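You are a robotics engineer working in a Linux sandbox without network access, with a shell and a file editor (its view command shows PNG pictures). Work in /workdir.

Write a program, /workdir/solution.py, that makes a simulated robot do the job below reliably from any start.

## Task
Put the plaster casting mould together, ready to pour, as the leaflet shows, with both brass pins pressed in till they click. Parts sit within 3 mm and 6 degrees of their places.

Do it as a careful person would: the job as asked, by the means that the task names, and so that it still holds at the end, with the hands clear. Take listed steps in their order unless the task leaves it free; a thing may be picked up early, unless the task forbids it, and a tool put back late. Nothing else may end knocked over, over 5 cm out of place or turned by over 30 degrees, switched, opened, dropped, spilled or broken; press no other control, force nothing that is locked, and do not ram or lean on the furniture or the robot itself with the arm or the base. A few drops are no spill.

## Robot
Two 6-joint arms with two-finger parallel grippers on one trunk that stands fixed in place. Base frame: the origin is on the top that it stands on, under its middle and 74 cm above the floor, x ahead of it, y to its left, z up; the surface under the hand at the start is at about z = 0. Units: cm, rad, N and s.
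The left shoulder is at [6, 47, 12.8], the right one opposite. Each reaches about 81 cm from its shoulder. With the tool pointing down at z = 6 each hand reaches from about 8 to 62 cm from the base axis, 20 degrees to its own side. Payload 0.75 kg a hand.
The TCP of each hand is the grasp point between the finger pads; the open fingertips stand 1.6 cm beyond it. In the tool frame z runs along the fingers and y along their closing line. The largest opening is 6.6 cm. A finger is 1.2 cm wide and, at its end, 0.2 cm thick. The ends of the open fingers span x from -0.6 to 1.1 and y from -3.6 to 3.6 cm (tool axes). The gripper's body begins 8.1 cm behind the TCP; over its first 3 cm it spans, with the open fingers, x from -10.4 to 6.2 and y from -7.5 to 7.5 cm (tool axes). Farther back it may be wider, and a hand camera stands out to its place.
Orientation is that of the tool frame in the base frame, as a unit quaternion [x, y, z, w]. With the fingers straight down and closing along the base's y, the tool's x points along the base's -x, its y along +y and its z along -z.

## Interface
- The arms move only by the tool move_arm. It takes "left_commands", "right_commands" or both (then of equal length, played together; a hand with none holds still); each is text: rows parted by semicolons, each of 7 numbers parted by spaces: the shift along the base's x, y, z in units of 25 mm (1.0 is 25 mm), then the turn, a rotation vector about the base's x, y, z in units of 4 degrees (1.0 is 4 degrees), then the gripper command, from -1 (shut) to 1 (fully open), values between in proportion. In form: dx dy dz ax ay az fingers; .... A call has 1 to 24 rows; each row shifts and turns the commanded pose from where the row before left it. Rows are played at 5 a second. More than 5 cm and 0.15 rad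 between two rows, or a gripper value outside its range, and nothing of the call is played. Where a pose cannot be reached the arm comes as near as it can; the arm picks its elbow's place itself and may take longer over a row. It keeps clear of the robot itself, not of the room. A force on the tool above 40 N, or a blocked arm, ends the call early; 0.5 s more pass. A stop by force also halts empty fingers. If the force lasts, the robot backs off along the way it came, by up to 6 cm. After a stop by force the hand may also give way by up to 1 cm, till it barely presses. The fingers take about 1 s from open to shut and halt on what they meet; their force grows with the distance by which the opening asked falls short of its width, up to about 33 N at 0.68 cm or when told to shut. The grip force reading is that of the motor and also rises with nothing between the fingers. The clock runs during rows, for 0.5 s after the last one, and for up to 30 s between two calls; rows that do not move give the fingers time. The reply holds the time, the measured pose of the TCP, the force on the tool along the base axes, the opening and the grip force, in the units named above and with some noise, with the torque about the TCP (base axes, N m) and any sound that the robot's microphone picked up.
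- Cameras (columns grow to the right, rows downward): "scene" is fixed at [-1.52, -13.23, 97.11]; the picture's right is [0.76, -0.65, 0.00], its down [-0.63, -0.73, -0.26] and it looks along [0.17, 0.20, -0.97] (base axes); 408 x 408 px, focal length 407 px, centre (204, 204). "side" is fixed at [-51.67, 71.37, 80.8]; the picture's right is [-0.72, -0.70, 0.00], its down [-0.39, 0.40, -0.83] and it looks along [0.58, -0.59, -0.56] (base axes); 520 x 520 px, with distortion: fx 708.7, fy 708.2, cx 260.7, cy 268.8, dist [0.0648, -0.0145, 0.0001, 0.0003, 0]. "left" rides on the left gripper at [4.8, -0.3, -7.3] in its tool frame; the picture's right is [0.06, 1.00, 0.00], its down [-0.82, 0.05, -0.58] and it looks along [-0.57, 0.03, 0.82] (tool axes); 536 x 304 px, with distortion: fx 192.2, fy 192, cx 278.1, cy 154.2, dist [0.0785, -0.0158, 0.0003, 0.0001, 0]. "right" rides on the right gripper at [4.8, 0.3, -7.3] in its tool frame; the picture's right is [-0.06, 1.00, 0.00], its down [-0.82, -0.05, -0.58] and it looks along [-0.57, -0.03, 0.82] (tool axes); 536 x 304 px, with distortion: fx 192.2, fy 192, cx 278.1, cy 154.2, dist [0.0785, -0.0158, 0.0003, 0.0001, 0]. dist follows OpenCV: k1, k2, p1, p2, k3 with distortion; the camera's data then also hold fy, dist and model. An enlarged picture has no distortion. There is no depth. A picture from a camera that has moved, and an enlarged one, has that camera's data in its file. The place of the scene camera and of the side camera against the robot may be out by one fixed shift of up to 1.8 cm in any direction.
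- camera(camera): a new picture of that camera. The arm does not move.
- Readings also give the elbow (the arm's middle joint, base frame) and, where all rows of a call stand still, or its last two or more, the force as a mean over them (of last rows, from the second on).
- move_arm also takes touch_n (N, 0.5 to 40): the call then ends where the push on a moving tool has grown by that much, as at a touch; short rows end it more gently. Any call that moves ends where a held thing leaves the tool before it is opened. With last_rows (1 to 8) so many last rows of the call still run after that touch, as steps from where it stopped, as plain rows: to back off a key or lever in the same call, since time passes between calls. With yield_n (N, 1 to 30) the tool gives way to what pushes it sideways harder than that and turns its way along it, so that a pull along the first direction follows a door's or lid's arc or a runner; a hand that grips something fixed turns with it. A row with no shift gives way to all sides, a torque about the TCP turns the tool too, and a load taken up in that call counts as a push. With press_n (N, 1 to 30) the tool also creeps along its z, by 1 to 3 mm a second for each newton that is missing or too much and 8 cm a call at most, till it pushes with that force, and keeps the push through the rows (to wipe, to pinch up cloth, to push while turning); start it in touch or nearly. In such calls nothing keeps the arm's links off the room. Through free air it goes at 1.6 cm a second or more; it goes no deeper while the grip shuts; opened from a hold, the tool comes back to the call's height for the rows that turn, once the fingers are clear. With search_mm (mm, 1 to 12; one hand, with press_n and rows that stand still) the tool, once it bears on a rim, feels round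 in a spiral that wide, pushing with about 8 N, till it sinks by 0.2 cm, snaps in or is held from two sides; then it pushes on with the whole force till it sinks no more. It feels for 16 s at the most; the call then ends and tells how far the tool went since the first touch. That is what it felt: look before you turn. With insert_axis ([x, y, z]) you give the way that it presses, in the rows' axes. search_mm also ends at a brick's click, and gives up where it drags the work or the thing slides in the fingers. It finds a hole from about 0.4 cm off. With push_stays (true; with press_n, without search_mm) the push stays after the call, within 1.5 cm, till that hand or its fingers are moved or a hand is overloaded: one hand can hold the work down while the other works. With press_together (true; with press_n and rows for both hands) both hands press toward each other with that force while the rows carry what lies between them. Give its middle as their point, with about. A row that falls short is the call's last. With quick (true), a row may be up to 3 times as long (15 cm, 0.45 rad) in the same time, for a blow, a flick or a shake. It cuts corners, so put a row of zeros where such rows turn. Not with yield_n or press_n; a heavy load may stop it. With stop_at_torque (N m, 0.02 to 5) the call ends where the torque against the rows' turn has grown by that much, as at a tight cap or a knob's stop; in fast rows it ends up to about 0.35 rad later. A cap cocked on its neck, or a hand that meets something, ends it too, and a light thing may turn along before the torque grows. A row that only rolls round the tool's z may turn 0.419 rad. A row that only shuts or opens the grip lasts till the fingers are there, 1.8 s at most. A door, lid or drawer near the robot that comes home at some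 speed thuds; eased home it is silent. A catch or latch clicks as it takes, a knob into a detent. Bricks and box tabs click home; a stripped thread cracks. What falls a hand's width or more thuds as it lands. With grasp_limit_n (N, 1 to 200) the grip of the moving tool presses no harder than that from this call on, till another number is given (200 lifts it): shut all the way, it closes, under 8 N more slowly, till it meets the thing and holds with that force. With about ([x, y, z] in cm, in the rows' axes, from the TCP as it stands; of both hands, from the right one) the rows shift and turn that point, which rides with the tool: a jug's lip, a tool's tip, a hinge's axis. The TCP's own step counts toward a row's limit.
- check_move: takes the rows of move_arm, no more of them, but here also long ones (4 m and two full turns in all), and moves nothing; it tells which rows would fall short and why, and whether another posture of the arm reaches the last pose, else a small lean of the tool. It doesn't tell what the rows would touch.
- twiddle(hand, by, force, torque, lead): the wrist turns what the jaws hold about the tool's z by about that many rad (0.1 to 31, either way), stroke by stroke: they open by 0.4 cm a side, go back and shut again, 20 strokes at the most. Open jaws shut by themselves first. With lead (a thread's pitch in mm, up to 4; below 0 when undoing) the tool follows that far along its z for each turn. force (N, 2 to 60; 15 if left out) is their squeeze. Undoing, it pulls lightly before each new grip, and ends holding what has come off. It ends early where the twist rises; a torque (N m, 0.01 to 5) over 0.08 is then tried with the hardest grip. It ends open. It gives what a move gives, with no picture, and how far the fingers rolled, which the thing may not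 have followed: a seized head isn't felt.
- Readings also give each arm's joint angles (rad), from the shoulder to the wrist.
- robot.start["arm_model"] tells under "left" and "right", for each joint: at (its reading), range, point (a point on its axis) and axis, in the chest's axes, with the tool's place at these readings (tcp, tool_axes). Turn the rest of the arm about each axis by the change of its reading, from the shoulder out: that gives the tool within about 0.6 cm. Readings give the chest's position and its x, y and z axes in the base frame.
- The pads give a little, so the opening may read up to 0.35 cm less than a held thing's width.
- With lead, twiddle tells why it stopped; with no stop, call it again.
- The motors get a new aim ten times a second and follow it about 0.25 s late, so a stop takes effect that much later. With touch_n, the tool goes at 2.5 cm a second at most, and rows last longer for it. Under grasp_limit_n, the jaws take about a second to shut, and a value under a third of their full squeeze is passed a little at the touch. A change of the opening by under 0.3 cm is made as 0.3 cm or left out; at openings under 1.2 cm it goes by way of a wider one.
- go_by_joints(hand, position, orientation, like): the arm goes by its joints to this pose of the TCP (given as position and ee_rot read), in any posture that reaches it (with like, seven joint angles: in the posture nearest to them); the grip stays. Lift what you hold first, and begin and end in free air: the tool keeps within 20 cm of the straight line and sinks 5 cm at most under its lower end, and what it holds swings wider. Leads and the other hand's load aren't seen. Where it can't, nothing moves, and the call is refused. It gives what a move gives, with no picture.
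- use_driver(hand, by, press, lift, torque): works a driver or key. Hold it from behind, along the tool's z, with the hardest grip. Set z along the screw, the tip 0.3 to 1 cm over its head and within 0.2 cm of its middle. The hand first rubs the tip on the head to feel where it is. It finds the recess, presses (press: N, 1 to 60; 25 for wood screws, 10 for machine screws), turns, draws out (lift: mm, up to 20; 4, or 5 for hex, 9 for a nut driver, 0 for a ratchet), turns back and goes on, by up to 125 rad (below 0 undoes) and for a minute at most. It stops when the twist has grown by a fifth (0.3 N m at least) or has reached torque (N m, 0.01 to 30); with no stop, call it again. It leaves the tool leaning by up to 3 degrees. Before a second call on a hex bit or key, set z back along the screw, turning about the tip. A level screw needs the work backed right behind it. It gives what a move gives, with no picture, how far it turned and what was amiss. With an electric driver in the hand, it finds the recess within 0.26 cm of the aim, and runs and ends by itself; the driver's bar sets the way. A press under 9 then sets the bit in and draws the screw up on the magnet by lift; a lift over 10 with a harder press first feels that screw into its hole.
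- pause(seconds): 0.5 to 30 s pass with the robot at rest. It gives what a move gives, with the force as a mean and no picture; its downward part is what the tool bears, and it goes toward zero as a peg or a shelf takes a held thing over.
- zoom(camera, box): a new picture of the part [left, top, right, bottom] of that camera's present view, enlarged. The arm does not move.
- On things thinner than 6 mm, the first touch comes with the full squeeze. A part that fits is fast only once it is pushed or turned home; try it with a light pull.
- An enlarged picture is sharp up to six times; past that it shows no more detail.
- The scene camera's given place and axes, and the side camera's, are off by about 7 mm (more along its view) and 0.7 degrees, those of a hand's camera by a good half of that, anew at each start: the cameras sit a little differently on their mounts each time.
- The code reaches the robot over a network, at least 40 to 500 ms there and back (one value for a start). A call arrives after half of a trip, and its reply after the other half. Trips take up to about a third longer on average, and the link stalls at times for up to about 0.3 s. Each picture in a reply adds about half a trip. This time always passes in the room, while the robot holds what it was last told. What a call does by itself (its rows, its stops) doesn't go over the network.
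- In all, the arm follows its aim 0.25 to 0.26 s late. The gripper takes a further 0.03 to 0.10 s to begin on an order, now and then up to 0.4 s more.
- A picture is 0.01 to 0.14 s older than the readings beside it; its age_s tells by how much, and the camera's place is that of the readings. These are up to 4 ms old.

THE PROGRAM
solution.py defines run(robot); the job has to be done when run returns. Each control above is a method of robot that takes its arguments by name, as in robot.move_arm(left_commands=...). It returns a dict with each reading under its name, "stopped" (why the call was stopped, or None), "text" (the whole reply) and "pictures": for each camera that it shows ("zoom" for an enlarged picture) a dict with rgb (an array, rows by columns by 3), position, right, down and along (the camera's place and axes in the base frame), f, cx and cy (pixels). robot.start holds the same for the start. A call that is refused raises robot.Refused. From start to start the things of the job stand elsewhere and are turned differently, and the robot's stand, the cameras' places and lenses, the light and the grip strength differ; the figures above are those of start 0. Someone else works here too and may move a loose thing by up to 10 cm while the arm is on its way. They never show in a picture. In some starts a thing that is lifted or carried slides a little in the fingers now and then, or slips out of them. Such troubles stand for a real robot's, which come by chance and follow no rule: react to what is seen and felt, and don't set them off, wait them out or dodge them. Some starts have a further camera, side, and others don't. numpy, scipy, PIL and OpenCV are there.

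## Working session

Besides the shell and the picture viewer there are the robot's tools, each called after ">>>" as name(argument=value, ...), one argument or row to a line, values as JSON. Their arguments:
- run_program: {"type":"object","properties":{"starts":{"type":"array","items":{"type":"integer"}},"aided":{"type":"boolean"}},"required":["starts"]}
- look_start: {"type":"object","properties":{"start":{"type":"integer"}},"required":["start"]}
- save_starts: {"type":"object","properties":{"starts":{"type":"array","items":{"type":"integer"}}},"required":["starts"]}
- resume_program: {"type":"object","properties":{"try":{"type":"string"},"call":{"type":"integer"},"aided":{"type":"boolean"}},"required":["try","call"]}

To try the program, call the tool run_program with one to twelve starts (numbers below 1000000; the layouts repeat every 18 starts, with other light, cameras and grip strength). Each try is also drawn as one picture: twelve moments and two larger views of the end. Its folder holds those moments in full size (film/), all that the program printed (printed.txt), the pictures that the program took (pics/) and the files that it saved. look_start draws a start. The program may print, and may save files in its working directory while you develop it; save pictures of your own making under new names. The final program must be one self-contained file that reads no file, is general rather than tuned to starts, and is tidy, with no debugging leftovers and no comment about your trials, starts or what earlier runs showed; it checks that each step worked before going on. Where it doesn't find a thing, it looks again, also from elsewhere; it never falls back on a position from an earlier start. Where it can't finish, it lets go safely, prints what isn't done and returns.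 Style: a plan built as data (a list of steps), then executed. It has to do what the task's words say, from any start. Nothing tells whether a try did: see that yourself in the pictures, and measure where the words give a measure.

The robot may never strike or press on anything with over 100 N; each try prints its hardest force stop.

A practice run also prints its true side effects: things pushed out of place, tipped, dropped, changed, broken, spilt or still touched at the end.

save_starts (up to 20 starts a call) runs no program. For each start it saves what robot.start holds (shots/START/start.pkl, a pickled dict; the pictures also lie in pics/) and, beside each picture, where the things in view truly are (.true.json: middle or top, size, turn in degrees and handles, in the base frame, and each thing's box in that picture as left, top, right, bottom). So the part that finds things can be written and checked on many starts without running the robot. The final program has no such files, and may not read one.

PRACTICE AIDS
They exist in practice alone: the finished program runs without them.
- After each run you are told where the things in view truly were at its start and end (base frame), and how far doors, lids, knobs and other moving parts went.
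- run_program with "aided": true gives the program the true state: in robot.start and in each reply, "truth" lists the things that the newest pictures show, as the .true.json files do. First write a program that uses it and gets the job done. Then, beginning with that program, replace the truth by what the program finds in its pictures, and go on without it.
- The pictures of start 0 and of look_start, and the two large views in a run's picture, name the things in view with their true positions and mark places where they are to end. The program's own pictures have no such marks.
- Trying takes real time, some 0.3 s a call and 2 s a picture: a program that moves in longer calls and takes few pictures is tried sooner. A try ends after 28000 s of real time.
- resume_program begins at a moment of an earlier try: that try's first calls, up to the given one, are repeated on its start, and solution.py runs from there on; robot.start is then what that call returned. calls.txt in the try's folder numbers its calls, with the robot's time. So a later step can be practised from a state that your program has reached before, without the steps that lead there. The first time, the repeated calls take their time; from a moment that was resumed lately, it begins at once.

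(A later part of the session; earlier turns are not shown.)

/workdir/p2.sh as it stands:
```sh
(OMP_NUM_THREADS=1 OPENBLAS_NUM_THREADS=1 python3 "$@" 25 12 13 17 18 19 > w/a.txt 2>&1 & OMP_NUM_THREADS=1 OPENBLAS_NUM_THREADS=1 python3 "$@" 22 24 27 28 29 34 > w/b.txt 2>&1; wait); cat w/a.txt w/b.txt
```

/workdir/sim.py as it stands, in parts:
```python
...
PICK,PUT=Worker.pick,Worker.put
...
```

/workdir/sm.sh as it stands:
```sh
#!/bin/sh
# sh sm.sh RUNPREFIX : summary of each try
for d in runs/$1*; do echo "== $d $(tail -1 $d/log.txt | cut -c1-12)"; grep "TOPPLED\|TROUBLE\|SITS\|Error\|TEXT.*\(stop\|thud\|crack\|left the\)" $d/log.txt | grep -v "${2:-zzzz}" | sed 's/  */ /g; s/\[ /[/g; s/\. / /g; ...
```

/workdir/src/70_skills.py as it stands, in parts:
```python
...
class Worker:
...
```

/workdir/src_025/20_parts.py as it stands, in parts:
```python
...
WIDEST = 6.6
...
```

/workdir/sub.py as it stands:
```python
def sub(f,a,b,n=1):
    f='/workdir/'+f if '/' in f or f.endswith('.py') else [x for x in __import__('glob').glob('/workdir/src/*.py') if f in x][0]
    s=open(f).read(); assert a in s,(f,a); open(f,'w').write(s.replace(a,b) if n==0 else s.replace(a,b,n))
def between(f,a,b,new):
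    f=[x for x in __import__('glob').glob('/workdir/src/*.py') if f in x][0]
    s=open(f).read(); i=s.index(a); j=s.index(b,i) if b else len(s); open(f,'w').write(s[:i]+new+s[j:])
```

```bash
cd /workdir; cat sim.py
```

```text
"""Offline planner simulation: perfect sight and execution, with some noise.  python3 sim.py [seed=N] [v] layouts..."""
from dev import *
import dev,time,types
KINDS={k.name:k for k in WANTED}
VERB='v' in sys.argv; SEED=int(([a[5:] for a in sys.argv if a.startswith('seed=')] or [0])[0])
class Refused(Exception): pass
def load(n):
    if str(n).endswith('.pkl'):
        d=pickle.load(open(n,'rb')); start=pickle.load(open('w/world25.pkl','rb'))[2]
        return [(k,p) for k,p,g,h in d['things']],d['cloth'].astype(np.float32),start
    return pickle.load(open(f'w/world{n}.pkl','rb'))
def why(sp,tool,g,rise):
    P=np.array([backed(tool,b) for b in (0,1.5,3,5)]+[raised(tool,u) for u in (rise/2,rise)]); q=sp.arm.readings_at(P)
    f,b=sp.rooms(q,np.array([g.opening]*4+[g.width]*2)); r=np.minimum(q-JOINT_RANGE[:,0],JOINT_RANGE[:,1]-q).min(0)
    return f"(tilt{np.degrees(np.arccos(-tool[2,2])):.0f} f{f.min():.2f}@{f.argmin()} b{b.min():.1f} q{r.argmin()+1}:{r.min():.2f} s{strain(q).max():.1f})"
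def simulate(n,seed):
    things,cloth,start=load(n); rng=np.random.default_rng([seed,n if isinstance(n,int) else 0]); robot=types.SimpleNamespace(start=start,Refused=Refused)
    job=Job(robot,PLAN); w=job.world; w.heaps=lambda:cloth; OUT=[]
    jit=shift(rng.normal(0,1.0,3)*(1,1,0)) if seed else np.eye(4)
    for k,p in things: w.things.append(w.belief.add(Thing(KINDS[k],jit@p),spread(.1,.01)))
    w.arms[0].calibrated=True
    if 'scatter' in sys.argv:
        parts=[t for t in w.things if t.kind in PARTS]; w.things=[t for t in w.things if t.kind not in PARTS]
        for kind in (HALF,HALF,FUNNEL,COLLAR,CLAMP,CLAMP,PIN,PIN):
            rests={HALF:kind.rests[:1],COLLAR:kind.rests[:1],FUNNEL:kind.rests[:2],CLAMP:kind.rests[:3],PIN:kind.rests[:1]}[kind]
            H=w.obstacles(); lying=list(resting_poses(kind,[rests[rng.integers(len(rests))]],5*DEG))
            while True:
                p=shift(moved(w.board.pose,rng.uniform((-38,-16,0),(38,18,0))))@lying[rng.integers(len(lying))]; p[2,3]-=moved(p,kind.shape.corners)[:,2].min()
                pts=moved(p,np.vstack([kind.shape.corners,kind.shape.points,kind.shape.inner])); h=H[map_cells(np.vstack([pts+d for d in (.3*X,-.3*X,.3*Y,-.3*Y)]))]
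                if np.ptp(h)<.1 and h.max()<1.4: break
            w.things.append(w.belief.add(Thing(kind,raised(p,h.max())),spread(.1,.01)))
    if len(w.all_of(PIN))<2 and str(n)=='24': w.things.append(w.belief.add(Thing(PIN,shift(35.4,-14,.6)@turn(Z*rng.uniform(0,3))@turn(Y*np.pi/2)@shift(0,0,-2)),spread(.1,.01)))
    for a in w.arms:
        a.camera.local=frame(np.c_[unit((0,1,0)),unit((-.82,0,-.575)),unit((-.575,0,.82))],(4.8,0,-7.3)); a.calibrated=True; a.q=a.aim=PARKED
        if seed: a.offsets=rng.normal(0,1,6)*np.array([.008,.008,.008,.03,.03,.03])
    def follow(self,corners,pace=1): self.q=self.aim=np.array(corners[-1])
    def push(self,way,depth,limit,point=TIP,bearing=0):
        if limit>10 and not self.held: depth-=.7
        if self.held and way[2]==-1:
            low=moved(self.held.pose,self.held.kind.shape.corners)[:,2].min()
            if limit==4: depth=min(depth,low-BOARD_TOP)
            else:
                g=S['goal']; depth=min(depth,(self.held.pose-g.pose)[2,3])
        self.q=self.aim=self.readings_at(shift(depth*way)@self.pose); self.clicks+=limit>20; return depth
    Arm.send=lambda *a,**k:None
    def jaws(self,o): self.width=self.held.kind and self.grasp.width if self.held else S.get('w',0) if o==0 else min(o,WIDEST)
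    def settle(self,pose,within,point=TIP): self.glide(pose)
    S={}; Arm.follow,Arm.push,Arm.set_jaws,Arm.settle=follow,push,jaws,settle; Arm.take_over=lambda s,r:None
    Camera.picture=lambda s:None
    World.observe=lambda *a,**k:True; World.review=lambda *a,**k:[]; World.observe_fingers=lambda *a:None; World.look=lambda s,t,c:[True]*len(t)
    World.has_toppled=lambda *a:False; Worker.make_sure=Worker.look_again=lambda *a:None
    def refit(self,camera,view,thing,leeways,guesses=(),at=None,ceiling=1):
        if leeways is IN_FINGERS and seed and S.pop('fresh',0):
            thing.local=shift(TIP)@twisted(rng.normal(0,1,6)*np.array([.08,.05,.1,.015,.04,.015]),np.zeros(3))@shift(-TIP)@thing.local
        return True
    World.refit=refit
    Worker.survey=lambda s,f:[s.park(a) for a in w.arms]; Worker.search=lambda *a:None; Worker.get_ready=lambda s:None
    def pick(self,t,*a,**k):
        S['w']=t.grasp.width; S['fresh']=1
        OUT.append(f"{t.thing.kind.name[:2]}:{t.arm.name[0]}{np.degrees(np.arccos(-t.grasp.pose[2,2])):.0f}w{t.grasp.width:.0f}c{t.cost:.1f}{'>' if len(t.stops) else ''}")
        if VERB: OUT.append(why(self.space(t.arm,[t.thing]),t.thing.pose@t.variant@t.grasp.pose,t.grasp,LIFT))
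        return PICK(self,t,*a,**k)
    def put(self,arm,goal):
        S['goal']=goal
        if VERB:
            c=self.space(arm).rate_goal(goal.step.kind,[self.hold(arm)],goal)[...,0]; d,v=best_index(c); d=goal.step.drops[d]
            OUT.append(f'put d{d} '+why(self.space(arm),raised(goal.pose,d)@variants(goal.step.kind)[v]@self.hold(arm).pose,arm.grasp,goal.step.rise-d)+'\n   ')
        return PUT(self,arm,goal)
    Worker.pick,Worker.put=pick,put
    dev.print=lambda *a:(m:="["+" ".join(map(str,a)).replace("Looking afresh, since ","")+"]") in OUT[-1:] or OUT.append(m)
    t0=time.time()
    try: job.carry_out()
    except (GiveUp,Trouble) as e: OUT.append(f'GIVEUP')
    if 'brief' in sys.argv: OUT=[o for o in OUT if o[0] in '[G' or float(o.split('c')[-1].strip('>'))>(16 if o[-1]=='>' else 7)]+[f'n={sum(o[2]==":" for o in OUT)}']
    for st in job.left_to_do()[:1]: OUT+=[f"{t.kind.name} {t.middle} z{t.pose[:3,2]} x{t.pose[:3,0]}" for t in w.all_of(st.kind) if not t.goal]
    print(n,f'({n%18 if isinstance(n,int) else ""}) s{seed} {time.time()-t0:.0f}s',' '.join(OUT),flush=True)
    return job
PICK,PUT=Worker.pick,Worker.put
if __name__=='__main__':
    for a in sys.argv[1:]:
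        if a.isdigit() or a.endswith('.pkl'): simulate(int(a) if a.isdigit() else a,SEED)
```

```bash
cd /workdir; python3 - <<'E'
from sub import *
sub('sim.py',"S.get('w',0) if o==0 else min(o,WIDEST)","S.get('w',0) if o==0 and sys._getframe(1).f_code.co_name=='pick' else min(o,WIDEST)")
sub('sim.py',"Worker.pick,Worker.put=pick,put","""Worker.pick,Worker.put=pick,put
    def narrow(self,arm,o):
        q=arm.q; NARROW(self,arm,o)
        if arm.q is not q: OUT.append('[parked to narrow]')
    Worker.narrow=narrow""")
sub('sim.py',"PICK,PUT=","NARROW=Worker.narrow; PICK,PUT=")
E
sh p2.sh sim.py brief seed=3 2>&1 | tail -25
```

```text
25 (7) s3 13s n=9
12 (12) s3 20s n=11
13 (13) s3 21s cl:l28w3c8.7 n=10
17 (17) s3 14s ha:r70w5c8.7 cl:r32w3c12.4 n=8
18 (0) s3 16s cl:l32w3c8.2 n=9
19 (1) s3 23s pi:l80w1c8.6 n=11
22 (4) s3 25s cl:l90w2c7.9 n=12
24 (6) s3 81s ha:l40w3c16.9> cl:r105w3c16.7> n=13
27 (9) s3 24s n=12
28 (10) s3 19s n=11
29 (11) s3 17s pi:r54w1c9.1 n=10
34 (16) s3 8s n=8
```

>>> run_program(
  starts=[231,232,233,234,235,236,237,238,239,240,241,242],
  aided=true,
)

```text
start 231: the program ran to its end; ended at 1518 s after 836 calls; force stops 0; side effects: none; picture: runs/026_start231/film.png
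truly, at the start (base frame, cm): mould foot middle [55.5, -8.7, 2.6], turned 87.0 degrees; mould half middle [57.6, 16.6, 6.3], turned 34.0 degrees; seam clamp middle [49.8, -26.8, 3.2], turned -97.0 degrees; mould half middle [60.2, -41.0, 6.3], turned -90.0 degrees; seam clamp middle [54.7, -31.2, 3.2], turned 58.0 degrees; plaster collar middle [62.0, 4.3, 2.8], turned -127.0 degrees; slip funnel middle [44.8, 7.0, 3.6], turned -162.0 degrees; locating pin middle [51.2, 1.6, 1.8], turned -35.0 degrees; locating pin middle [45.8, -11.5, 1.8], turned -44.0 degrees; folded teal t-shirt middle [54.6, 66.8, 3.1], turned 91.0 degrees; folded teal t-shirt middle [53.7, 66.3, 1.0], turned 89.0 degrees; mould leaflet middle [21.8, -11.6, 13.3], turned 99.0 degrees; teal t-shirt middle [38.2, 41.5, 3.5], its own corners (two of the hem, then the upper outer ends) [[46.2, 40.9, 0.2], [38.3, 38.9, 0.1], [36.4, 51.3, 0.1], [44.2, 34.1, 0.3]], the middle of its top edge [28.9, 46.7, 0.2], 18% lying open; mould ware board middle [51.5, -8.5, 1.9], turned 87.0 degrees; blue towel middle [32.2, -54.1, 1.9], its own corners [[26.6, -62.3, 0.1], [21.6, -47.6, 0.2], [31.2, -46.6, 2.9], [43.7, -58.1, 0.1]], 25% lying open
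truly, at the end (base frame, cm): mould foot middle [55.6, -8.6, 2.6], turned 87.0 degrees; mould half middle [55.4, -12.0, 9.1], turned -93.0 degrees; seam clamp middle [60.7, -8.8, 7.8], turned -93.0 degrees; mould half middle [55.8, -5.0, 9.1], turned 87.0 degrees; seam clamp middle [50.7, -8.3, 7.8], turned 87.0 degrees; plaster collar middle [55.7, -8.5, 15.1], turned -106.0 degrees; slip funnel middle [55.8, -8.5, 17.1], turned -94.0 degrees; locating pin middle [55.4, -14.0, 4.6], turned -123.0 degrees; locating pin middle [55.9, -3.2, 4.6], turned -110.0 degrees; blue towel middle [32.2, -54.1, 1.9], its own corners [[26.6, -62.3, 0.1], [21.6, -47.6, 0.2], [31.2, -46.6, 2.9], [43.7, -58.1, 0.1]], 25% lying open; folded teal t-shirt middle [54.6, 66.8, 3.1], turned 91.0 degrees; teal t-shirt middle [38.2, 41.5, 3.5], its own corners (two of the hem, then the upper outer ends) [[46.2, 40.9, 0.2], [38.3, 38.9, 0.1], [36.4, 51.3, 0.1], [44.2, 34.1, 0.3]], the middle of its top edge [28.9, 46.7, 0.2], 18% lying open; folded teal t-shirt middle [53.7, 66.3, 1.0], turned 89.0 degrees
Looking afresh, since the half is not where it was thought to be
The mould is together and ready to pour.
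cpu 251

start 232: the program ran to its end; ended at 1220 s after 639 calls; force stops 0; side effects: none; picture: runs/026_start232/film.png
truly, at the start (base frame, cm): mould foot middle [15.0, -2.5, 2.6], turned -90.0 degrees; mould half middle [12.0, -26.8, 6.3], turned 15.0 degrees; seam clamp middle [11.5, 12.9, 3.2], turned 112.0 degrees; mould half middle [8.1, 26.1, 6.3], turned -57.0 degrees; seam clamp middle [22.9, 33.5, 2.0], turned 99.0 degrees; plaster collar middle [29.7, -22.5, 2.8], turned 138.0 degrees; slip funnel middle [14.8, -15.1, 3.6], turned -172.0 degrees; locating pin middle [20.2, -15.2, 1.8], turned 171.0 degrees; locating pin middle [21.0, -24.6, 1.8], turned 153.0 degrees; mould leaflet middle [47.7, -5.8, 13.3], turned -93.0 degrees; mould ware board middle [19.0, -2.5, 1.9], turned -90.0 degrees; blue towel middle [37.7, 44.1, 1.9], its own corners [[43.4, 52.3, 0.1], [48.4, 37.6, 0.2], [38.8, 36.6, 2.9], [26.3, 48.1, 0.1]], 25% lying open
truly, at the end (base frame, cm): mould foot middle [15.0, -2.5, 2.6], turned -90.0 degrees; mould half middle [15.0, 1.1, 9.1], turned 90.0 degrees; seam clamp middle [9.8, -2.4, 7.8], turned 92.0 degrees; mould half middle [14.9, -5.9, 9.1], turned -89.0 degrees; seam clamp middle [20.0, -2.4, 7.8], turned 91.0 degrees; plaster collar middle [15.0, -2.5, 15.1], turned -113.0 degrees; slip funnel middle [14.9, -2.6, 17.1], turned -167.0 degrees; locating pin middle [15.0, -7.9, 4.6], turned -5.0 degrees; locating pin middle [15.0, 2.9, 4.6], turned -12.0 degrees; teal t-shirt middle [31.8, -51.5, 3.5], its own corners (two of the hem, then the upper outer ends) [[23.8, -50.9, 0.2], [31.7, -48.9, 0.1], [33.6, -61.3, 0.1], [25.8, -44.1, 0.3]], the middle of its top edge [41.1, -56.7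, 0.2], 18% lying open; blue towel middle [37.7, 44.1, 1.9], its own corners [[43.4, 52.3, 0.1], [48.4, 37.6, 0.2], [38.8, 36.6, 2.9], [26.3, 48.1, 0.1]], 25% lying open; folded teal t-shirt middle [15.5, -76.8, 3.1], turned -89.0 degrees; folded teal t-shirt middle [16.4, -76.3, 1.0], turned -91.0 degrees
The mould is together and ready to pour.
cpu 98

start 233: the program ran to its end; ended at 1301 s after 758 calls; force stops 0; side effects: none; picture: runs/026_start233/film.png
truly, at the start (base frame, cm): mould foot middle [15.0, -2.5, 2.6], turned -90.0 degrees; mould half middle [18.0, -25.6, 6.3], turned -82.0 degrees; seam clamp middle [27.9, 35.3, 1.6], turned 82.0 degrees; mould half middle [2.2, 23.5, 5.7], turned 126.0 degrees; seam clamp middle [20.1, 13.0, 3.2], turned -129.0 degrees; plaster collar middle [31.8, -24.6, 2.8], turned 105.0 degrees; slip funnel middle [33.0, -7.0, 2.5], turned 93.0 degrees; locating pin middle [32.5, -15.2, 1.6], turned 24.0 degrees; locating pin middle [20.6, -18.8, 1.8], turned -176.0 degrees; mould leaflet middle [49.4, 2.9, 13.3], turned -91.0 degrees; mould ware board middle [19.0, -2.5, 1.9], turned -90.0 degrees; blue towel middle [37.7, 44.1, 1.9], its own corners [[43.4, 52.3, 0.1], [48.4, 37.6, 0.2], [38.8, 36.6, 2.9], [26.3, 48.1, 0.1]], 25% lying open
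truly, at the end (base frame, cm): mould foot middle [15.0, -2.5, 2.6], turned -90.0 degrees; mould half middle [15.1, -6.0, 9.1], turned -90.0 degrees; seam clamp middle [20.3, -2.6, 7.8], turned 90.0 degrees; mould half middle [15.0, 1.0, 9.1], turned 90.0 degrees; seam clamp middle [9.7, -2.5, 7.8], turned 90.0 degrees; plaster collar middle [15.1, -2.5, 15.1], turned 114.0 degrees; slip funnel middle [15.2, -2.4, 17.1], turned 124.0 degrees; locating pin middle [15.0, 2.9, 4.6], turned -48.0 degrees; locating pin middle [15.0, -7.9, 4.6], turned 44.0 degrees; teal t-shirt middle [31.8, -51.5, 3.5], its own corners (two of the hem, then the upper outer ends) [[23.8, -50.9, 0.2], [31.7, -48.9, 0.1], [33.6, -61.3, 0.1], [25.8, -44.1, 0.3]], the middle of its top edge [41.1, -56.7, 0.2], 18% lying open; blue towel middle [37.7, 44.1, 1.9], its own corners [[43.4, 52.3, 0.1], [48.4, 37.6, 0.2], [38.8, 36.6, 2.9], [26.3, 48.1, 0.1]], 25% lying open; folded teal t-shirt middle [15.5, -76.8, 3.1], turned -89.0 degrees; folded teal t-shirt middle [16.4, -76.3, 1.0], turned -91.0 degrees
Looking afresh, since the pin is not where it was thought to be
Looking afresh, since the left arm was stopped: it fell short
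Looking afresh, since the left arm was stopped: it fell short
The mould is together and ready to pour.
cpu 118

start 234: the program ran to its end; ended at 945 s after 575 calls; force stops 0; side effects: none; picture: runs/026_start234/film.png
truly, at the start (base frame, cm): mould foot middle [15.0, -2.5, 2.6], turned -90.0 degrees; mould half middle [2.0, -26.5, 5.7], turned 174.0 degrees; seam clamp middle [24.5, 30.1, 3.2], turned 95.0 degrees; mould half middle [8.8, 26.5, 6.3], turned 166.0 degrees; seam clamp middle [29.7, 31.4, 3.2], turned -23.0 degrees; plaster collar middle [31.4, -20.7, 2.8], turned 38.0 degrees; slip funnel middle [33.7, -13.1, 1.8], turned 148.0 degrees; locating pin middle [20.8, -15.6, 1.8], turned 113.0 degrees; locating pin middle [25.1, -14.4, 1.8], turned -145.0 degrees; mould leaflet middle [49.2, 3.8, 13.3], turned -85.0 degrees; mould ware board middle [19.0, -2.5, 1.9], turned -90.0 degrees; blue towel middle [37.7, 44.1, 1.9], its own corners [[43.4, 52.3, 0.1], [48.4, 37.6, 0.2], [38.8, 36.6, 2.9], [26.3, 48.1, 0.1]], 25% lying open
truly, at the end (base frame, cm): mould foot middle [15.0, -2.5, 2.6], turned -90.0 degrees; mould half middle [15.0, 1.1, 9.1], turned 90.0 degrees; seam clamp middle [20.1, -2.5, 7.8], turned 90.0 degrees; mould half middle [15.1, -5.9, 9.1], turned -90.0 degrees; seam clamp middle [9.8, -2.4, 7.8], turned -90.0 degrees; plaster collar middle [15.1, -2.3, 15.1], turned -76.0 degrees; slip funnel middle [15.1, -2.3, 17.1], turned -57.0 degrees; locating pin middle [15.0, -7.9, 4.6], turned -91.0 degrees; locating pin middle [15.0, 2.9, 4.6], turned -2.0 degrees; teal t-shirt middle [31.8, -51.5, 3.5], its own corners (two of the hem, then the upper outer ends) [[23.8, -50.9, 0.2], [31.7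, -48.9, 0.1], [33.6, -61.3, 0.1], [25.8, -44.2, 0.3]], the middle of its top edge [41.1, -56.7, 0.2], 18% lying open; blue towel middle [37.7, 44.1, 1.9], its own corners [[43.4, 52.3, 0.1], [48.4, 37.6, 0.2], [38.8, 36.6, 2.9], [26.3, 48.1, 0.1]], 25% lying open; folded teal t-shirt middle [15.5, -76.8, 3.1], turned -89.0 degrees; folded teal t-shirt middle [16.3, -76.3, 1.0], turned -91.0 degrees
The mould is together and ready to pour.
cpu 88

start 235: the program ran to its end; ended at 1490 s after 785 calls; force stops 0; side effects: none; picture: runs/026_start235/film.png
truly, at the start (base frame, cm): mould foot middle [15.0, -2.5, 2.6], turned -90.0 degrees; mould half middle [3.4, -26.1, 5.8], turned -134.0 degrees; seam clamp middle [2.8, 24.1, 1.6], turned 26.0 degrees; mould half middle [5.4, 15.9, 6.3], turned -65.0 degrees; seam clamp middle [24.2, 21.6, 3.2], turned -9.0 degrees; plaster collar middle [26.1, -18.8, 2.8], turned -171.0 degrees; slip funnel middle [29.2, -26.2, 3.6], turned -174.0 degrees; locating pin middle [24.8, 3.2, 1.8], turned -95.0 degrees; locating pin middle [31.4, -18.1, 1.8], turned 111.0 degrees; mould leaflet middle [45.2, -7.2, 13.3], turned -91.0 degrees; mould ware board middle [19.0, -2.5, 1.9], turned -90.0 degrees; blue towel middle [37.7, 44.1, 1.9], its own corners [[43.4, 52.3, 0.1], [48.4, 37.6, 0.2], [38.8, 36.6, 2.9], [26.3, 48.1, 0.1]], 25% lying open; teal t-shirt middle [31.8, -51.5, 3.5], its own corners (two of the hem, then the upper outer ends) [[23.8, -50.9, 0.2], [31.7, -48.9, 0.1], [33.6, -61.3, 0.1], [25.8, -44.1, 0.3]], the middle of its top edge [41.1, -56.7, 0.2], 18% lying open
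truly, at the end (base frame, cm): mould foot middle [15.0, -2.5, 2.6], turned -90.0 degrees; mould half middle [15.0, 1.1, 9.1], turned 90.0 degrees; seam clamp middle [20.1, -2.5, 7.8], turned -90.0 degrees; mould half middle [15.1, -6.0, 9.1], turned -90.0 degrees; seam clamp middle [10.1, -2.5, 7.8], turned -90.0 degrees; plaster collar middle [15.1, -2.5, 15.1], turned 135.0 degrees; slip funnel middle [15.2, -2.5, 17.1], turned -169.0 degrees; locating pin middle [15.1, 2.9, 4.6], turned 31.0 degrees; locating pin middle [15.0, -7.9, 4.6], turned 16.0 degrees; teal t-shirt middle [31.8, -51.5, 3.5], its own corners (two of the hem, then the upper outer ends) [[23.8, -50.9, 0.2], [31.7, -48.9, 0.1], [33.6, -61.3, 0.1], [25.8, -44.1, 0.3]], the middle of its top edge [41.1, -56.7, 0.2], 18% lying open; blue towel middle [37.7, 44.1, 1.9], its own corners [[43.4, 52.3, 0.1], [48.4, 37.6, 0.2], [38.8, 36.6, 2.9], [26.3, 48.1, 0.1]], 25% lying open; folded teal t-shirt middle [15.5, -76.8, 3.1], turned -89.0 degrees; folded teal t-shirt middle [16.4, -76.3, 1.0], turned -91.0 degrees
Looking afresh, since the clamp is not where it was thought to be
Looking afresh, since the left arm was stopped: it fell short
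Looking afresh, since the left arm was stopped: it fell short
Looking afresh, since the left arm was stopped: stopped in row 6 (left hand): the held thing left the tool; the commanded pose is now the measured one
The mould is together and ready to pour.
cpu 168

start 236: the program ran to its end; ended at 1197 s after 674 calls; force stops 0; side effects: none; picture: runs/026_start236/film.png
truly, at the start (base frame, cm): mould foot middle [15.0, -2.5, 2.6], turned -90.0 degrees; mould half middle [4.6, -23.0, 6.1], turned 37.0 degrees; seam clamp middle [28.9, 28.7, 3.2], turned -174.0 degrees; mould half middle [3.9, 21.7, 6.0], turned -87.0 degrees; seam clamp middle [20.2, 27.2, 3.2], turned -130.0 degrees; plaster collar middle [30.6, -25.8, 2.8], turned 13.0 degrees; slip funnel middle [18.5, -22.0, 3.6], turned 67.0 degrees; locating pin middle [28.7, -14.1, 1.8], turned 101.0 degrees; locating pin middle [26.1, -6.0, 1.8], turned -128.0 degrees; mould leaflet middle [49.3, 9.6, 13.3], turned -90.0 degrees; mould ware board middle [19.0, -2.5, 1.9], turned -90.0 degrees; blue towel middle [37.7, 44.1, 1.9], its own corners [[43.4, 52.3, 0.1], [48.4, 37.6, 0.2], [38.8, 36.6, 2.9], [26.3, 48.1, 0.1]], 25% lying open
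truly, at the end (base frame, cm): mould foot middle [15.0, -2.5, 2.6], turned -90.0 degrees; mould half middle [15.0, 1.0, 9.1], turned 89.0 degrees; seam clamp middle [9.8, -2.5, 7.8], turned -90.0 degrees; mould half middle [15.0, -6.0, 9.1], turned -91.0 degrees; seam clamp middle [20.1, -2.6, 7.8], turned -90.0 degrees; plaster collar middle [14.9, -2.4, 15.1], turned -33.0 degrees; slip funnel middle [14.8, -2.4, 17.1], turned 69.0 degrees; locating pin middle [15.0, -7.9, 4.6], turned -10.0 degrees; locating pin middle [15.0, 2.9, 4.6], turned 60.0 degrees; teal t-shirt middle [31.8, -51.5, 3.5], its own corners (two of the hem, then the upper outer ends) [[23.8, -50.9, 0.2], [31.7, -48.9, 0.1], [33.6, -61.3, 0.1], [25.8, -44.1, 0.3]], the middle of its top edge [41.1, -56.7, 0.2], 18% lying open; blue towel middle [37.7, 44.1, 1.9], its own corners [[43.4, 52.3, 0.1], [48.4, 37.6, 0.2], [38.8, 36.6, 2.9], [26.3, 48.1, 0.1]], 25% lying open
Looking afresh, since the pin is not where it was thought to be
The mould is together and ready to pour.
cpu 109

start 237: the program ran to its end; ended at 935 s after 558 calls; force stops 0; side effects: none; picture: runs/026_start237/film.png
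truly, at the start (base frame, cm): mould foot middle [15.0, -2.5, 2.6], turned -90.0 degrees; mould half middle [10.1, -27.1, 6.3], turned -30.0 degrees; seam clamp middle [30.0, 33.5, 2.0], turned -68.0 degrees; mould half middle [14.8, 26.3, 6.3], turned 145.0 degrees; seam clamp middle [28.2, 24.8, 3.2], turned -82.0 degrees; plaster collar middle [33.5, -3.5, 2.4], turned 82.0 degrees; slip funnel middle [29.0, -26.1, 3.6], turned -161.0 degrees; locating pin middle [13.4, -12.6, 1.8], turned 161.0 degrees; locating pin middle [16.0, -16.4, 1.8], turned 175.0 degrees; mould leaflet middle [49.6, 2.7, 13.3], turned -89.0 degrees; mould ware board middle [19.0, -2.5, 1.9], turned -90.0 degrees; blue towel middle [37.7, 44.1, 1.9], its own corners [[43.4, 52.3, 0.1], [48.4, 37.6, 0.2], [38.8, 36.6, 2.9], [26.3, 48.1, 0.1]], 25% lying open
truly, at the end (base frame, cm): mould foot middle [15.0, -2.4, 2.6], turned -90.0 degrees; mould half middle [15.0, 1.1, 9.1], turned 90.0 degrees; seam clamp middle [20.1, -2.4, 7.8], turned 90.0 degrees; mould half middle [15.0, -5.9, 9.1], turned -89.0 degrees; seam clamp middle [10.0, -2.5, 7.8], turned 90.0 degrees; plaster collar middle [15.0, -2.4, 15.1], turned -171.0 degrees; slip funnel middle [14.9, -2.5, 17.1], turned -59.0 degrees; locating pin middle [15.0, -7.8, 4.6], turned -4.0 degrees; locating pin middle [15.0, 3.0, 4.6], turned -29.0 degrees; teal t-shirt middle [31.8, -51.5, 3.5], its own corners (two of the hem, then the upper outer ends) [[23.8, -50.9, 0.2], [31.7, -48.9, 0.1], [33.6, -61.3, 0.1], [25.8, -44.1, 0.3]], the middle of its top edge [41.1, -56.7, 0.2], 18% lying open; blue towel middle [37.7, 44.1, 1.9], its own corners [[43.4, 52.3, 0.1], [48.4, 37.6, 0.2], [38.8, 36.6, 2.9], [26.3, 48.1, 0.1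]], 25% lying open; folded teal t-shirt middle [16.4, -76.3, 1.0], turned -91.0 degrees
The mould is together and ready to pour.
cpu 98

start 238: the program ran to its end; ended at 1264 s after 705 calls; force stops 0; side effects: none; picture: runs/026_start238/film.png
truly, at the start (base frame, cm): mould foot middle [15.6, -11.3, 2.6], turned -91.0 degrees; mould half middle [14.0, -25.0, 6.3], turned -90.0 degrees; seam clamp middle [7.2, 25.9, 3.2], turned -175.0 degrees; mould half middle [17.3, 25.5, 6.3], turned 130.0 degrees; seam clamp middle [31.8, 34.2, 1.6], turned -4.0 degrees; plaster collar middle [29.7, -19.5, 2.8], turned -96.0 degrees; slip funnel middle [27.5, -11.0, 4.2], turned -90.0 degrees; locating pin middle [19.4, 3.9, 1.8], turned 138.0 degrees; locating pin middle [8.1, 0.2, 1.8], turned -167.0 degrees; mould leaflet middle [49.2, 3.4, 13.3], turned -87.0 degrees; mould ware board middle [19.0, -2.5, 1.9], turned -90.0 degrees; blue towel middle [37.7, 44.1, 1.9], its own corners [[43.4, 52.3, 0.1], [48.4, 37.6, 0.2], [38.8, 36.6, 2.9], [26.3, 48.1, 0.1]], 25% lying open
truly, at the end (base frame, cm): mould foot middle [15.6, -11.3, 2.6], turned -91.0 degrees; mould half middle [15.7, -7.7, 9.1], turned 89.0 degrees; seam clamp middle [10.6, -11.1, 7.8], turned -93.0 degrees; mould half middle [15.4, -14.7, 9.1], turned -91.0 degrees; seam clamp middle [20.6, -11.4, 7.8], turned 89.0 degrees; plaster collar middle [15.6, -11.1, 15.1], turned 33.0 degrees; slip funnel middle [15.5, -11.1, 17.1], turned 178.0 degrees; locating pin middle [15.7, -5.8, 4.6], turned 16.0 degrees; locating pin middle [15.5, -16.6, 4.6], turned 138.0 degrees; teal t-shirt middle [31.8, -51.5, 3.5], its own corners (two of the hem, then the upper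 outer ends) [[23.8, -50.9, 0.2], [31.7, -48.9, 0.1], [33.6, -61.3, 0.1], [25.8, -44.1, 0.3]], the middle of its top edge [41.1, -56.7, 0.2], 18% lying open; blue towel middle [37.7, 44.1, 1.9], its own corners [[43.4, 52.3, 0.1], [48.4, 37.6, 0.2], [38.8, 36.6, 2.9], [26.3, 48.1, 0.1]], 25% lying open; folded teal t-shirt middle [15.5, -76.8, 3.1], turned -89.0 degrees; folded teal t-shirt middle [16.4, -76.3, 1.0], turned -91.0 degrees
The mould is together and ready to pour.
cpu 105

start 239: the program ran to its end; ended at 976 s after 609 calls; force stops 0; side effects: none; picture: runs/026_start239/film.png
truly, at the start (base frame, cm): mould foot middle [16.6, -12.5, 2.6], turned 1.0 degrees; mould half middle [15.0, -24.8, 6.3], turned -90.0 degrees; seam clamp middle [22.0, 14.7, 3.2], turned 43.0 degrees; mould half middle [18.5, 26.8, 6.3], turned 120.0 degrees; seam clamp middle [9.4, 14.0, 3.2], turned 31.0 degrees; plaster collar middle [28.3, -26.9, 2.8], turned 145.0 degrees; slip funnel middle [31.9, -15.2, 3.6], turned -112.0 degrees; locating pin middle [18.2, -0.3, 1.8], turned -161.0 degrees; locating pin middle [25.2, -3.7, 1.8], turned 163.0 degrees; mould leaflet middle [48.8, -2.5, 13.3], turned -84.0 degrees; mould ware board middle [20.0, -2.3, 1.9], turned -90.0 degrees; blue towel middle [37.7, 44.1, 1.9], its own corners [[43.4, 52.3, 0.1], [48.4, 37.6, 0.2], [38.8, 36.6, 2.9], [26.3, 48.1, 0.1]], 25% lying open; teal t-shirt middle [31.8, -51.5, 3.5], its own corners (two of the hem, then the upper outer ends) [[23.8, -50.9, 0.2], [31.7, -48.9, 0.1], [33.6, -61.3, 0.1], [25.8, -44.2, 0.3]], the middle of its top edge [41.1, -56.7, 0.2], 18% lying open
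truly, at the end (base frame, cm): mould foot middle [16.5, -12.5, 2.6], turned 1.0 degrees; mould half middle [13.0, -12.6, 9.1], turned -178.0 degrees; seam clamp middle [16.6, -17.6, 7.8], turned 1.0 degrees; mould half middle [20.0, -12.5, 9.1], turned 1.0 degrees; seam clamp middle [16.4, -7.5, 7.8], turned 2.0 degrees; plaster collar middle [16.5, -12.5, 15.1], turned 57.0 degrees; slip funnel middle [16.5, -12.6, 17.1], turned 173.0 degrees; locating pin middle [11.2, -12.7, 4.6], turned -12.0 degrees; locating pin middle [21.9, -12.4, 4.6], turned 93.0 degrees; teal t-shirt middle [31.8, -51.5, 3.5], its own corners (two of the hem, then the upper outer ends) [[23.8, -50.9, 0.2], [31.7, -48.9, 0.1], [33.6, -61.3, 0.1], [25.8, -44.2, 0.3]], the middle of its top edge [41.1, -56.7, 0.2], 18% lying open; blue towel middle [37.7, 44.1, 1.9], its own corners [[43.4, 52.3, 0.1], [48.4, 37.6, 0.2], [38.8, 36.6, 2.9], [26.3, 48.1, 0.1]], 25% lying open; folded teal t-shirt middle [15.5, -76.8, 3.1], turned -89.0 degrees; folded teal t-shirt middle [16.3, -76.3, 1.0], turned -91.0 degrees
The mould is together and ready to pour.
cpu 103

start 240: the program ran to its end; ended at 1631 s after 886 calls; force stops 0; side effects: none; picture: runs/026_start240/film.png
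truly, at the start (base frame, cm): mould foot middle [55.5, -7.8, 2.6], turned 90.0 degrees; mould half middle [61.3, 8.2, 6.3], turned -128.0 degrees; seam clamp middle [41.6, -26.2, 3.2], turned -166.0 degrees; mould half middle [61.0, -32.7, 6.3], turned -152.0 degrees; seam clamp middle [39.9, -47.0, 0.9], turned -25.0 degrees; plaster collar middle [46.2, 10.2, 2.8], turned 0.0 degrees; slip funnel middle [39.3, -14.1, 3.6], turned 19.0 degrees; locating pin middle [35.4, -14.0, 0.6], turned 63.0 degrees; locating pin middle [43.9, 16.3, 1.8], turned 39.0 degrees; folded teal t-shirt middle [54.6, 66.8, 3.1], turned 91.0 degrees; folded teal t-shirt middle [53.7, 66.3, 1.0], turned 89.0 degrees; teal t-shirt middle [38.2, 41.5, 3.5], its own corners (two of the hem, then the upper outer ends) [[46.2, 40.9, 0.2], [38.3, 38.9, 0.1], [36.4, 51.3, 0.1], [44.2, 34.1, 0.3]], the middle of its top edge [28.9, 46.7, 0.2], 18% lying open; mould leaflet middle [22.6, -2.5, 13.3], turned 91.0 degrees; mould ware board middle [51.5, -7.8, 1.9], turned 90.0 degrees; blue towel middle [32.3, -54.2, 1.9], its own corners [[26.6, -62.3, 0.1], [21.6, -47.6, 0.2], [31.1, -46.7, 2.8], [43.7, -58.5, 0.1]], 26% lying open
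truly, at the end (base frame, cm): mould foot middle [55.4, -7.8, 2.6], turned 90.0 degrees; mould half middle [55.3, -11.4, 9.1], turned -90.0 degrees; seam clamp middle [50.4, -7.9, 7.8], turned -90.0 degrees; mould half middle [55.4, -4.4, 9.1], turned 90.0 degrees; seam clamp middle [60.5, -7.9, 7.8], turned 91.0 degrees; plaster collar middle [55.3, -7.9, 15.1], turned 7.0 degrees; slip funnel middle [55.3, -7.9, 17.1], turned 22.0 degrees; locating pin middle [55.4, -13.2, 4.6], turned 139.0 degrees; locating pin middle [55.4, -2.4, 4.6], turned -177.0 degrees; blue towel middle [32.3, -54.2, 1.9], its own corners [[26.6, -62.3, 0.1], [21.6, -47.6, 0.2], [31.1, -46.6, 2.8], [43.7, -58.6, 0.2]], 26% lying open; folded teal t-shirt middle [54.6, 66.8, 3.1], turned 91.0 degrees; teal t-shirt middle [38.2, 41.5, 3.5], its own corners (two of the hem, then the upper outer ends) [[46.2, 40.9, 0.2], [38.3, 38.9, 0.1], [36.4, 51.3, 0.1], [44.2, 34.1, 0.3]], the middle of its top edge [28.9, 46.7, 0.2], 18% lying open; folded teal t-shirt middle [53.7, 66.3, 1.0], turned 89.0 degrees
Looking afresh, since no way was found to bring the second half
Looking afresh, since no way was found to bring the second half
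Looking afresh, since the funnel cannot be put in as it is held
Looking afresh, since the funnel cannot be put in as it is held
The mould is together and ready to pour.
cpu 190

start 241: the program ran to its end; ended at 1680 s after 889 calls; force stops 0; side effects: none; picture: runs/026_start241/film.png
truly, at the start (base frame, cm): mould foot middle [55.8, -6.4, 2.6], turned 89.0 degrees; mould half middle [69.2, 11.7, 5.6], turned -59.0 degrees; seam clamp middle [52.8, -22.8, 3.2], turned -52.0 degrees; mould half middle [63.7, -30.4, 6.3], turned -88.0 degrees; seam clamp middle [39.7, -44.5, 1.6], turned -84.0 degrees; plaster collar middle [52.8, 7.6, 2.8], turned 3.0 degrees; slip funnel middle [41.4, 9.0, 3.6], turned -98.0 degrees; locating pin middle [46.7, -11.7, 1.8], turned -23.0 degrees; locating pin middle [42.2, -13.2, 3.4], turned 89.0 degrees; mould leaflet middle [24.5, -1.0, 13.3], turned 83.0 degrees; mould ware board middle [51.8, -6.3, 1.9], turned 89.0 degrees; teal t-shirt middle [38.2, 41.5, 3.5], its own corners (two of the hem, then the upper outer ends) [[46.2, 40.9, 0.2], [38.3, 38.9, 0.1], [36.4, 51.3, 0.1], [44.2, 34.1, 0.3]], the middle of its top edge [28.9, 46.7, 0.2], 18% lying open; blue towel middle [32.2, -54.1, 1.9], its own corners [[26.6, -62.3, 0.1], [21.6, -47.6, 0.2], [31.2, -46.6, 2.9], [43.7, -58.1, 0.1]], 25% lying open
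truly, at the end (base frame, cm): mould foot middle [55.6, -6.3, 2.6], turned 89.0 degrees; mould half middle [55.5, -9.7, 9.1], turned -90.0 degrees; seam clamp middle [50.3, -6.2, 7.8], turned -90.0 degrees; mould half middle [55.6, -2.7, 9.1], turned 90.0 degrees; seam clamp middle [60.5, -6.2, 7.8], turned 90.0 degrees; plaster collar middle [55.5, -6.2, 15.1], turned 102.0 degrees; slip funnel middle [55.4, -6.2, 17.1], turned 123.0 degrees; locating pin middle [55.5, -11.7, 4.6], turned -150.0 degrees; locating pin middle [55.6, -0.9, 4.6], turned 27.0 degrees; blue towel middle [32.2, -54.1, 1.9], its own corners [[26.6, -62.3, 0.1], [21.6, -47.6, 0.2], [31.2, -46.6, 2.9], [43.7, -58.1, 0.1]], 25% lying open; teal t-shirt middle [38.2, 41.5, 3.5], its own corners (two of the hem, then the upper outer ends) [[46.2, 40.9, 0.2], [38.3, 38.9, 0.1], [36.4, 51.3, 0.1], [44.2, 34.1, 0.3]], the middle of its top edge [28.9, 46.7, 0.2], 18% lying open
Looking afresh, since something is in the way of the right hand
Looking afresh, since something is in the way of the right hand
Not done: second clamp
cpu 138

start 242: the program ran to its end; ended at 1133 s after 723 calls; force stops 0; side effects: none; picture: runs/026_start242/film.png
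truly, at the start (base frame, cm): mould foot middle [15.0, -2.5, 2.6], turned -90.0 degrees; mould half middle [6.3, -18.1, 6.3], turned -128.0 degrees; seam clamp middle [20.6, 14.6, 3.2], turned 41.0 degrees; mould half middle [7.3, 25.9, 6.3], turned 50.0 degrees; seam clamp middle [26.6, 32.8, 2.0], turned -175.0 degrees; plaster collar middle [21.3, -23.5, 2.8], turned 73.0 degrees; slip funnel middle [29.1, -6.4, 3.6], turned 114.0 degrees; locating pin middle [20.4, -14.2, 1.8], turned 143.0 degrees; locating pin middle [25.1, 0.1, 1.8], turned -148.0 degrees; mould leaflet middle [46.8, -6.2, 13.3], turned -96.0 degrees; mould ware board middle [19.0, -2.5, 1.9], turned -90.0 degrees; blue towel middle [37.7, 44.1, 1.9], its own corners [[43.4, 52.3, 0.1], [48.4, 37.6, 0.2], [38.8, 36.6, 2.9], [26.3, 48.1, 0.1]], 25% lying open
truly, at the end (base frame, cm): mould foot middle [15.0, -2.5, 2.6], turned -90.0 degrees; mould half middle [14.9, -5.9, 9.1], turned -89.0 degrees; seam clamp middle [20.1, -2.4, 7.8], turned 90.0 degrees; mould half middle [14.9, 1.1, 9.1], turned 91.0 degrees; seam clamp middle [9.9, -2.4, 7.8], turned -90.0 degrees; plaster collar middle [15.0, -2.6, 15.1], turned 148.0 degrees; slip funnel middle [14.9, -2.5, 17.1], turned -93.0 degrees; locating pin middle [15.0, -7.9, 4.6], turned -35.0 degrees; locating pin middle [15.0, 2.9, 4.6], turned -1.0 degrees; teal t-shirt middle [31.8, -51.5, 3.5], its own corners (two of the hem, then the upper outer ends) [[23.8, -50.9, 0.2], [31.7, -48.9, 0.1], [33.6, -61.3, 0.1], [25.8, -44.1, 0.3]], the middle of its top edge [41.1, -56.7, 0.2], 18% lying open; blue towel middle [37.7, 44.1, 1.9], its own corners [[43.4, 52.3, 0.1], [48.4, 37.6, 0.2], [38.8, 36.6, 2.9], [26.3, 48.1, 0.1]], 25%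 lying open; folded teal t-shirt middle [15.5, -76.8, 3.1], turned -89.0 degrees; folded teal t-shirt middle [16.4, -76.3, 1.0], turned -91.0 degrees
The mould is together and ready to pour.
cpu 109
```

```bash
cd /workdir; sh sm.sh 026 "pin \[\|half \[" 
```

```text
== runs/026_start231  836 1513.6 
317 TROUBLE the half is not where it was thought to be
600 first clamp [0.4 -1.9 -0.4] 0.4deg TRUE [1 -1 0] t0
646 second clamp [0.9 0.6 0.3] 0.1deg TRUE [0 1 1] t0
707 collar [1.1 -0.3 -0 ] 0.1deg TRUE [1 0 -1] t0
767 funnel [2.2 -0.5 0.6] 0.5deg TRUE [2 0 -0] t0
824 funnel [1.5 -1.9 0.2] 0.7deg TRUE [1 -2 -0] t0
== runs/026_start232  639 1214.0 
421 first clamp [0.9 -0 0.3] 1.1deg TRUE [1 0 1] t0
492 second clamp [2 1.5 -0 ] 0.6deg TRUE [2 1 0] t0
531 second clamp [1.2 1 -0 ] 0.5deg TRUE [2 1 0] t0
580 collar [0.7 0.1 0.1] 0.1deg TRUE [1 -0 -1] t0
627 funnel [-0.3 1 1.1] 0.4deg TRUE [-1 0 -0] t0
== runs/026_start233  758 1299.1 
135 TROUBLE the pin is not where it was thought to be
390 TROUBLE the left arm was stopped: it fell short
392 TROUBLE the left arm was stopped: it fell short
465 first clamp [-0.2 4.3 0.1] 0.7deg TRUE [-0 4 1] t0
502 first clamp [-0.2 2.7 0.1] 0.2deg TRUE [-0 2 1] t0
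533 first clamp [0.1 2.7 0.1] 0.1deg TRUE [-0 2 1] t0
573 first clamp [0.3 1.7 0.1] 0.2deg TRUE [-0 1 1] t0
627 second clamp [-0.9 -0 0.5] 0.9deg TRUE [-1 -2 0] t0
678 collar [-0.5 0.6 -0.1] 0.0deg TRUE [-0 -0 -1] t0
749 funnel [0.4 -0.4 0.9] 0.3deg TRUE [1 -2 -0] t0
== runs/026_start234  575  943.3 
364 first clamp [1.1 0.8 0.1] 0.3deg TRUE [1 1 0] t0
428 second clamp [2 1.4 0.1] 0.4deg TRUE [3 2 1] t0
459 second clamp [0.1 0.4 -0 ] 0.4deg TRUE [1 1 1] t0
509 collar [0.4 0.7 0.1] 0.1deg TRUE [0 1 -1] t0
566 funnel [1.4 -0.9 0.8] 0.5deg TRUE [2 -1 -0] t0
== runs/026_start235  785 1487.7 
427 TROUBLE the clamp is not where it was thought to be
487 first clamp [0.3 -1.6 0.3] 0.7deg TRUE [1 -3 1] t0
492 TROUBLE the left arm was stopped: it fell short
508 TROUBLE the left arm was stopped: it fell short
635 TEXT stopped in row 6 (left hand): the held thing left the tool; the commanded pose is now the measured on
635 TROUBLE the left arm was stopped: stopped in row 6 (left hand): the held thing left the tool; the commande
691 second clamp [0.2 1.6 0.2] 0.1deg TRUE [0 0 0] t0
730 collar [0.4 -0.4 0 ] 0.1deg TRUE [1 -1 -1] t0
778 funnel [-0.5 -1.1 0.9] 0.2deg TRUE [0 -3 -0] t0
== runs/026_start236  674 1194.9 
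162 TROUBLE the pin is not where it was thought to be
519 first clamp [0.2 0.6 0.4] 0.5deg TRUE [-0 0 1] t0
574 second clamp [-1 0.5 0 ] 1.2deg TRUE [-1 0 0] t0
620 collar [0.4 -0.2 0.1] 0.2deg TRUE [1 -0 -0] t0
665 funnel [0.1 1.5 0.9] 0.9deg TRUE [1 2 -0] t0
== runs/026_start237  558  932.5 
394 first clamp [-0.2 -1.7 0.4] 0.3deg TRUE [-1 -1 0] t0
456 second clamp [0.5 0.8 0.2] 0.7deg TRUE [0 0 0] t0
499 collar [0.8 -0.2 -0 ] 0.5deg TRUE [1 -0 -1] t0
546 funnel [-0.9 0.9 0.8] 0.4deg TRUE [-1 1 -0] t0
== runs/026_start238  705 1261.0 
506 first clamp [-0.2 3.8 -0 ] 1.6deg TRUE [-0 4 1] t0
535 first clamp [0.2 -1.6 -0.2] 1.8deg TRUE [1 -1 1] t0
577 second clamp [-0.3 -4.1 0.1] 1.0deg TRUE [0 -5 0] t0
610 second clamp [-0.5 1.9 0.3] 0.3deg TRUE [0 1 0] t0
649 collar [0.1 0 -0 ] 0.1deg TRUE [1 0 -0] t0
697 funnel [1.4 0.8 0.9] 0.2deg TRUE [2 1 -0] t0
== runs/026_start239  609  975.1 
420 first clamp [0.2 -1 -0.2] 0.3deg TRUE [0 -1 1] t0
502 second clamp [0 1.1 -0.3] 0.8deg TRUE [-0 1 0] t0
549 collar [0.1 0 -0.5] 0.0deg TRUE [0 -0 -1] t0
603 funnel [0.6 0.8 0.6] 1.1deg TRUE [0 1 -0] t0
== runs/026_start240  886 1628.2 
325 TROUBLE no way was found to bring the second half
337 TROUBLE no way was found to bring the second half
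513 first clamp [-1.1 -1 -0.5] 0.3deg TRUE [-1 -0 0] t0
639 second clamp [0 0.3 0.7] 0.4deg TRUE [-0 2 1] t0
734 collar [-1.7 -0.6 -0.1] 0.1deg TRUE [-2 0 -1] t0
747 TROUBLE the funnel cannot be put in as it is held
797 TROUBLE the funnel cannot be put in as it is held
876 funnel [-0.9 0.2 0.1] 0.5deg TRUE [-1 1 -0] t0
== runs/026_start241  889 1676.3 
510 first clamp [0.2 -1 -0.3] 0.5deg TRUE [0 -0 0] t0
553 second clamp [-1.1 1.9 0.6] 1.1deg TRUE [-0 3 1] t0
563 TROUBLE something is in the way of the right hand
582 TROUBLE something is in the way of the right hand
631 second clamp [2.3 2.9 1 ] 0.3deg TRUE [3 2 1] t0
698 collar [2.3 1.8 0.2] 0.2deg TRUE [2 2 -1] t0
757 collar [1.8 0 0.1] 0.2deg TRUE [2 1 -1] t0
811 funnel [3 -0.1 0.7] 0.5deg TRUE [3 0 -0] t0
880 funnel [1.2 1 0.9] 0.4deg TRUE [1 2 -0] t0
== runs/026_start242  723 1130.7 
427 first clamp [0.1 -0.6 -0.1] 0.5deg TRUE [-0 -1 1] t0
491 second clamp [1.6 -1.6 0.1] 0.4deg TRUE [2 -2 0] t0
525 second clamp [-0 -0.1 -0.3] 0.4deg TRUE [1 0 0] t0
567 collar [-0.5 0.3 0 ] 0.1deg TRUE [-1 0 -0] t0
656 funnel [-2.5 0.7 0.9] 0.5deg TRUE [-2 1 -0] t0
711 funnel [-0.7 1.1 0.9] 0.6deg TRUE [0 1 -0] t0
```

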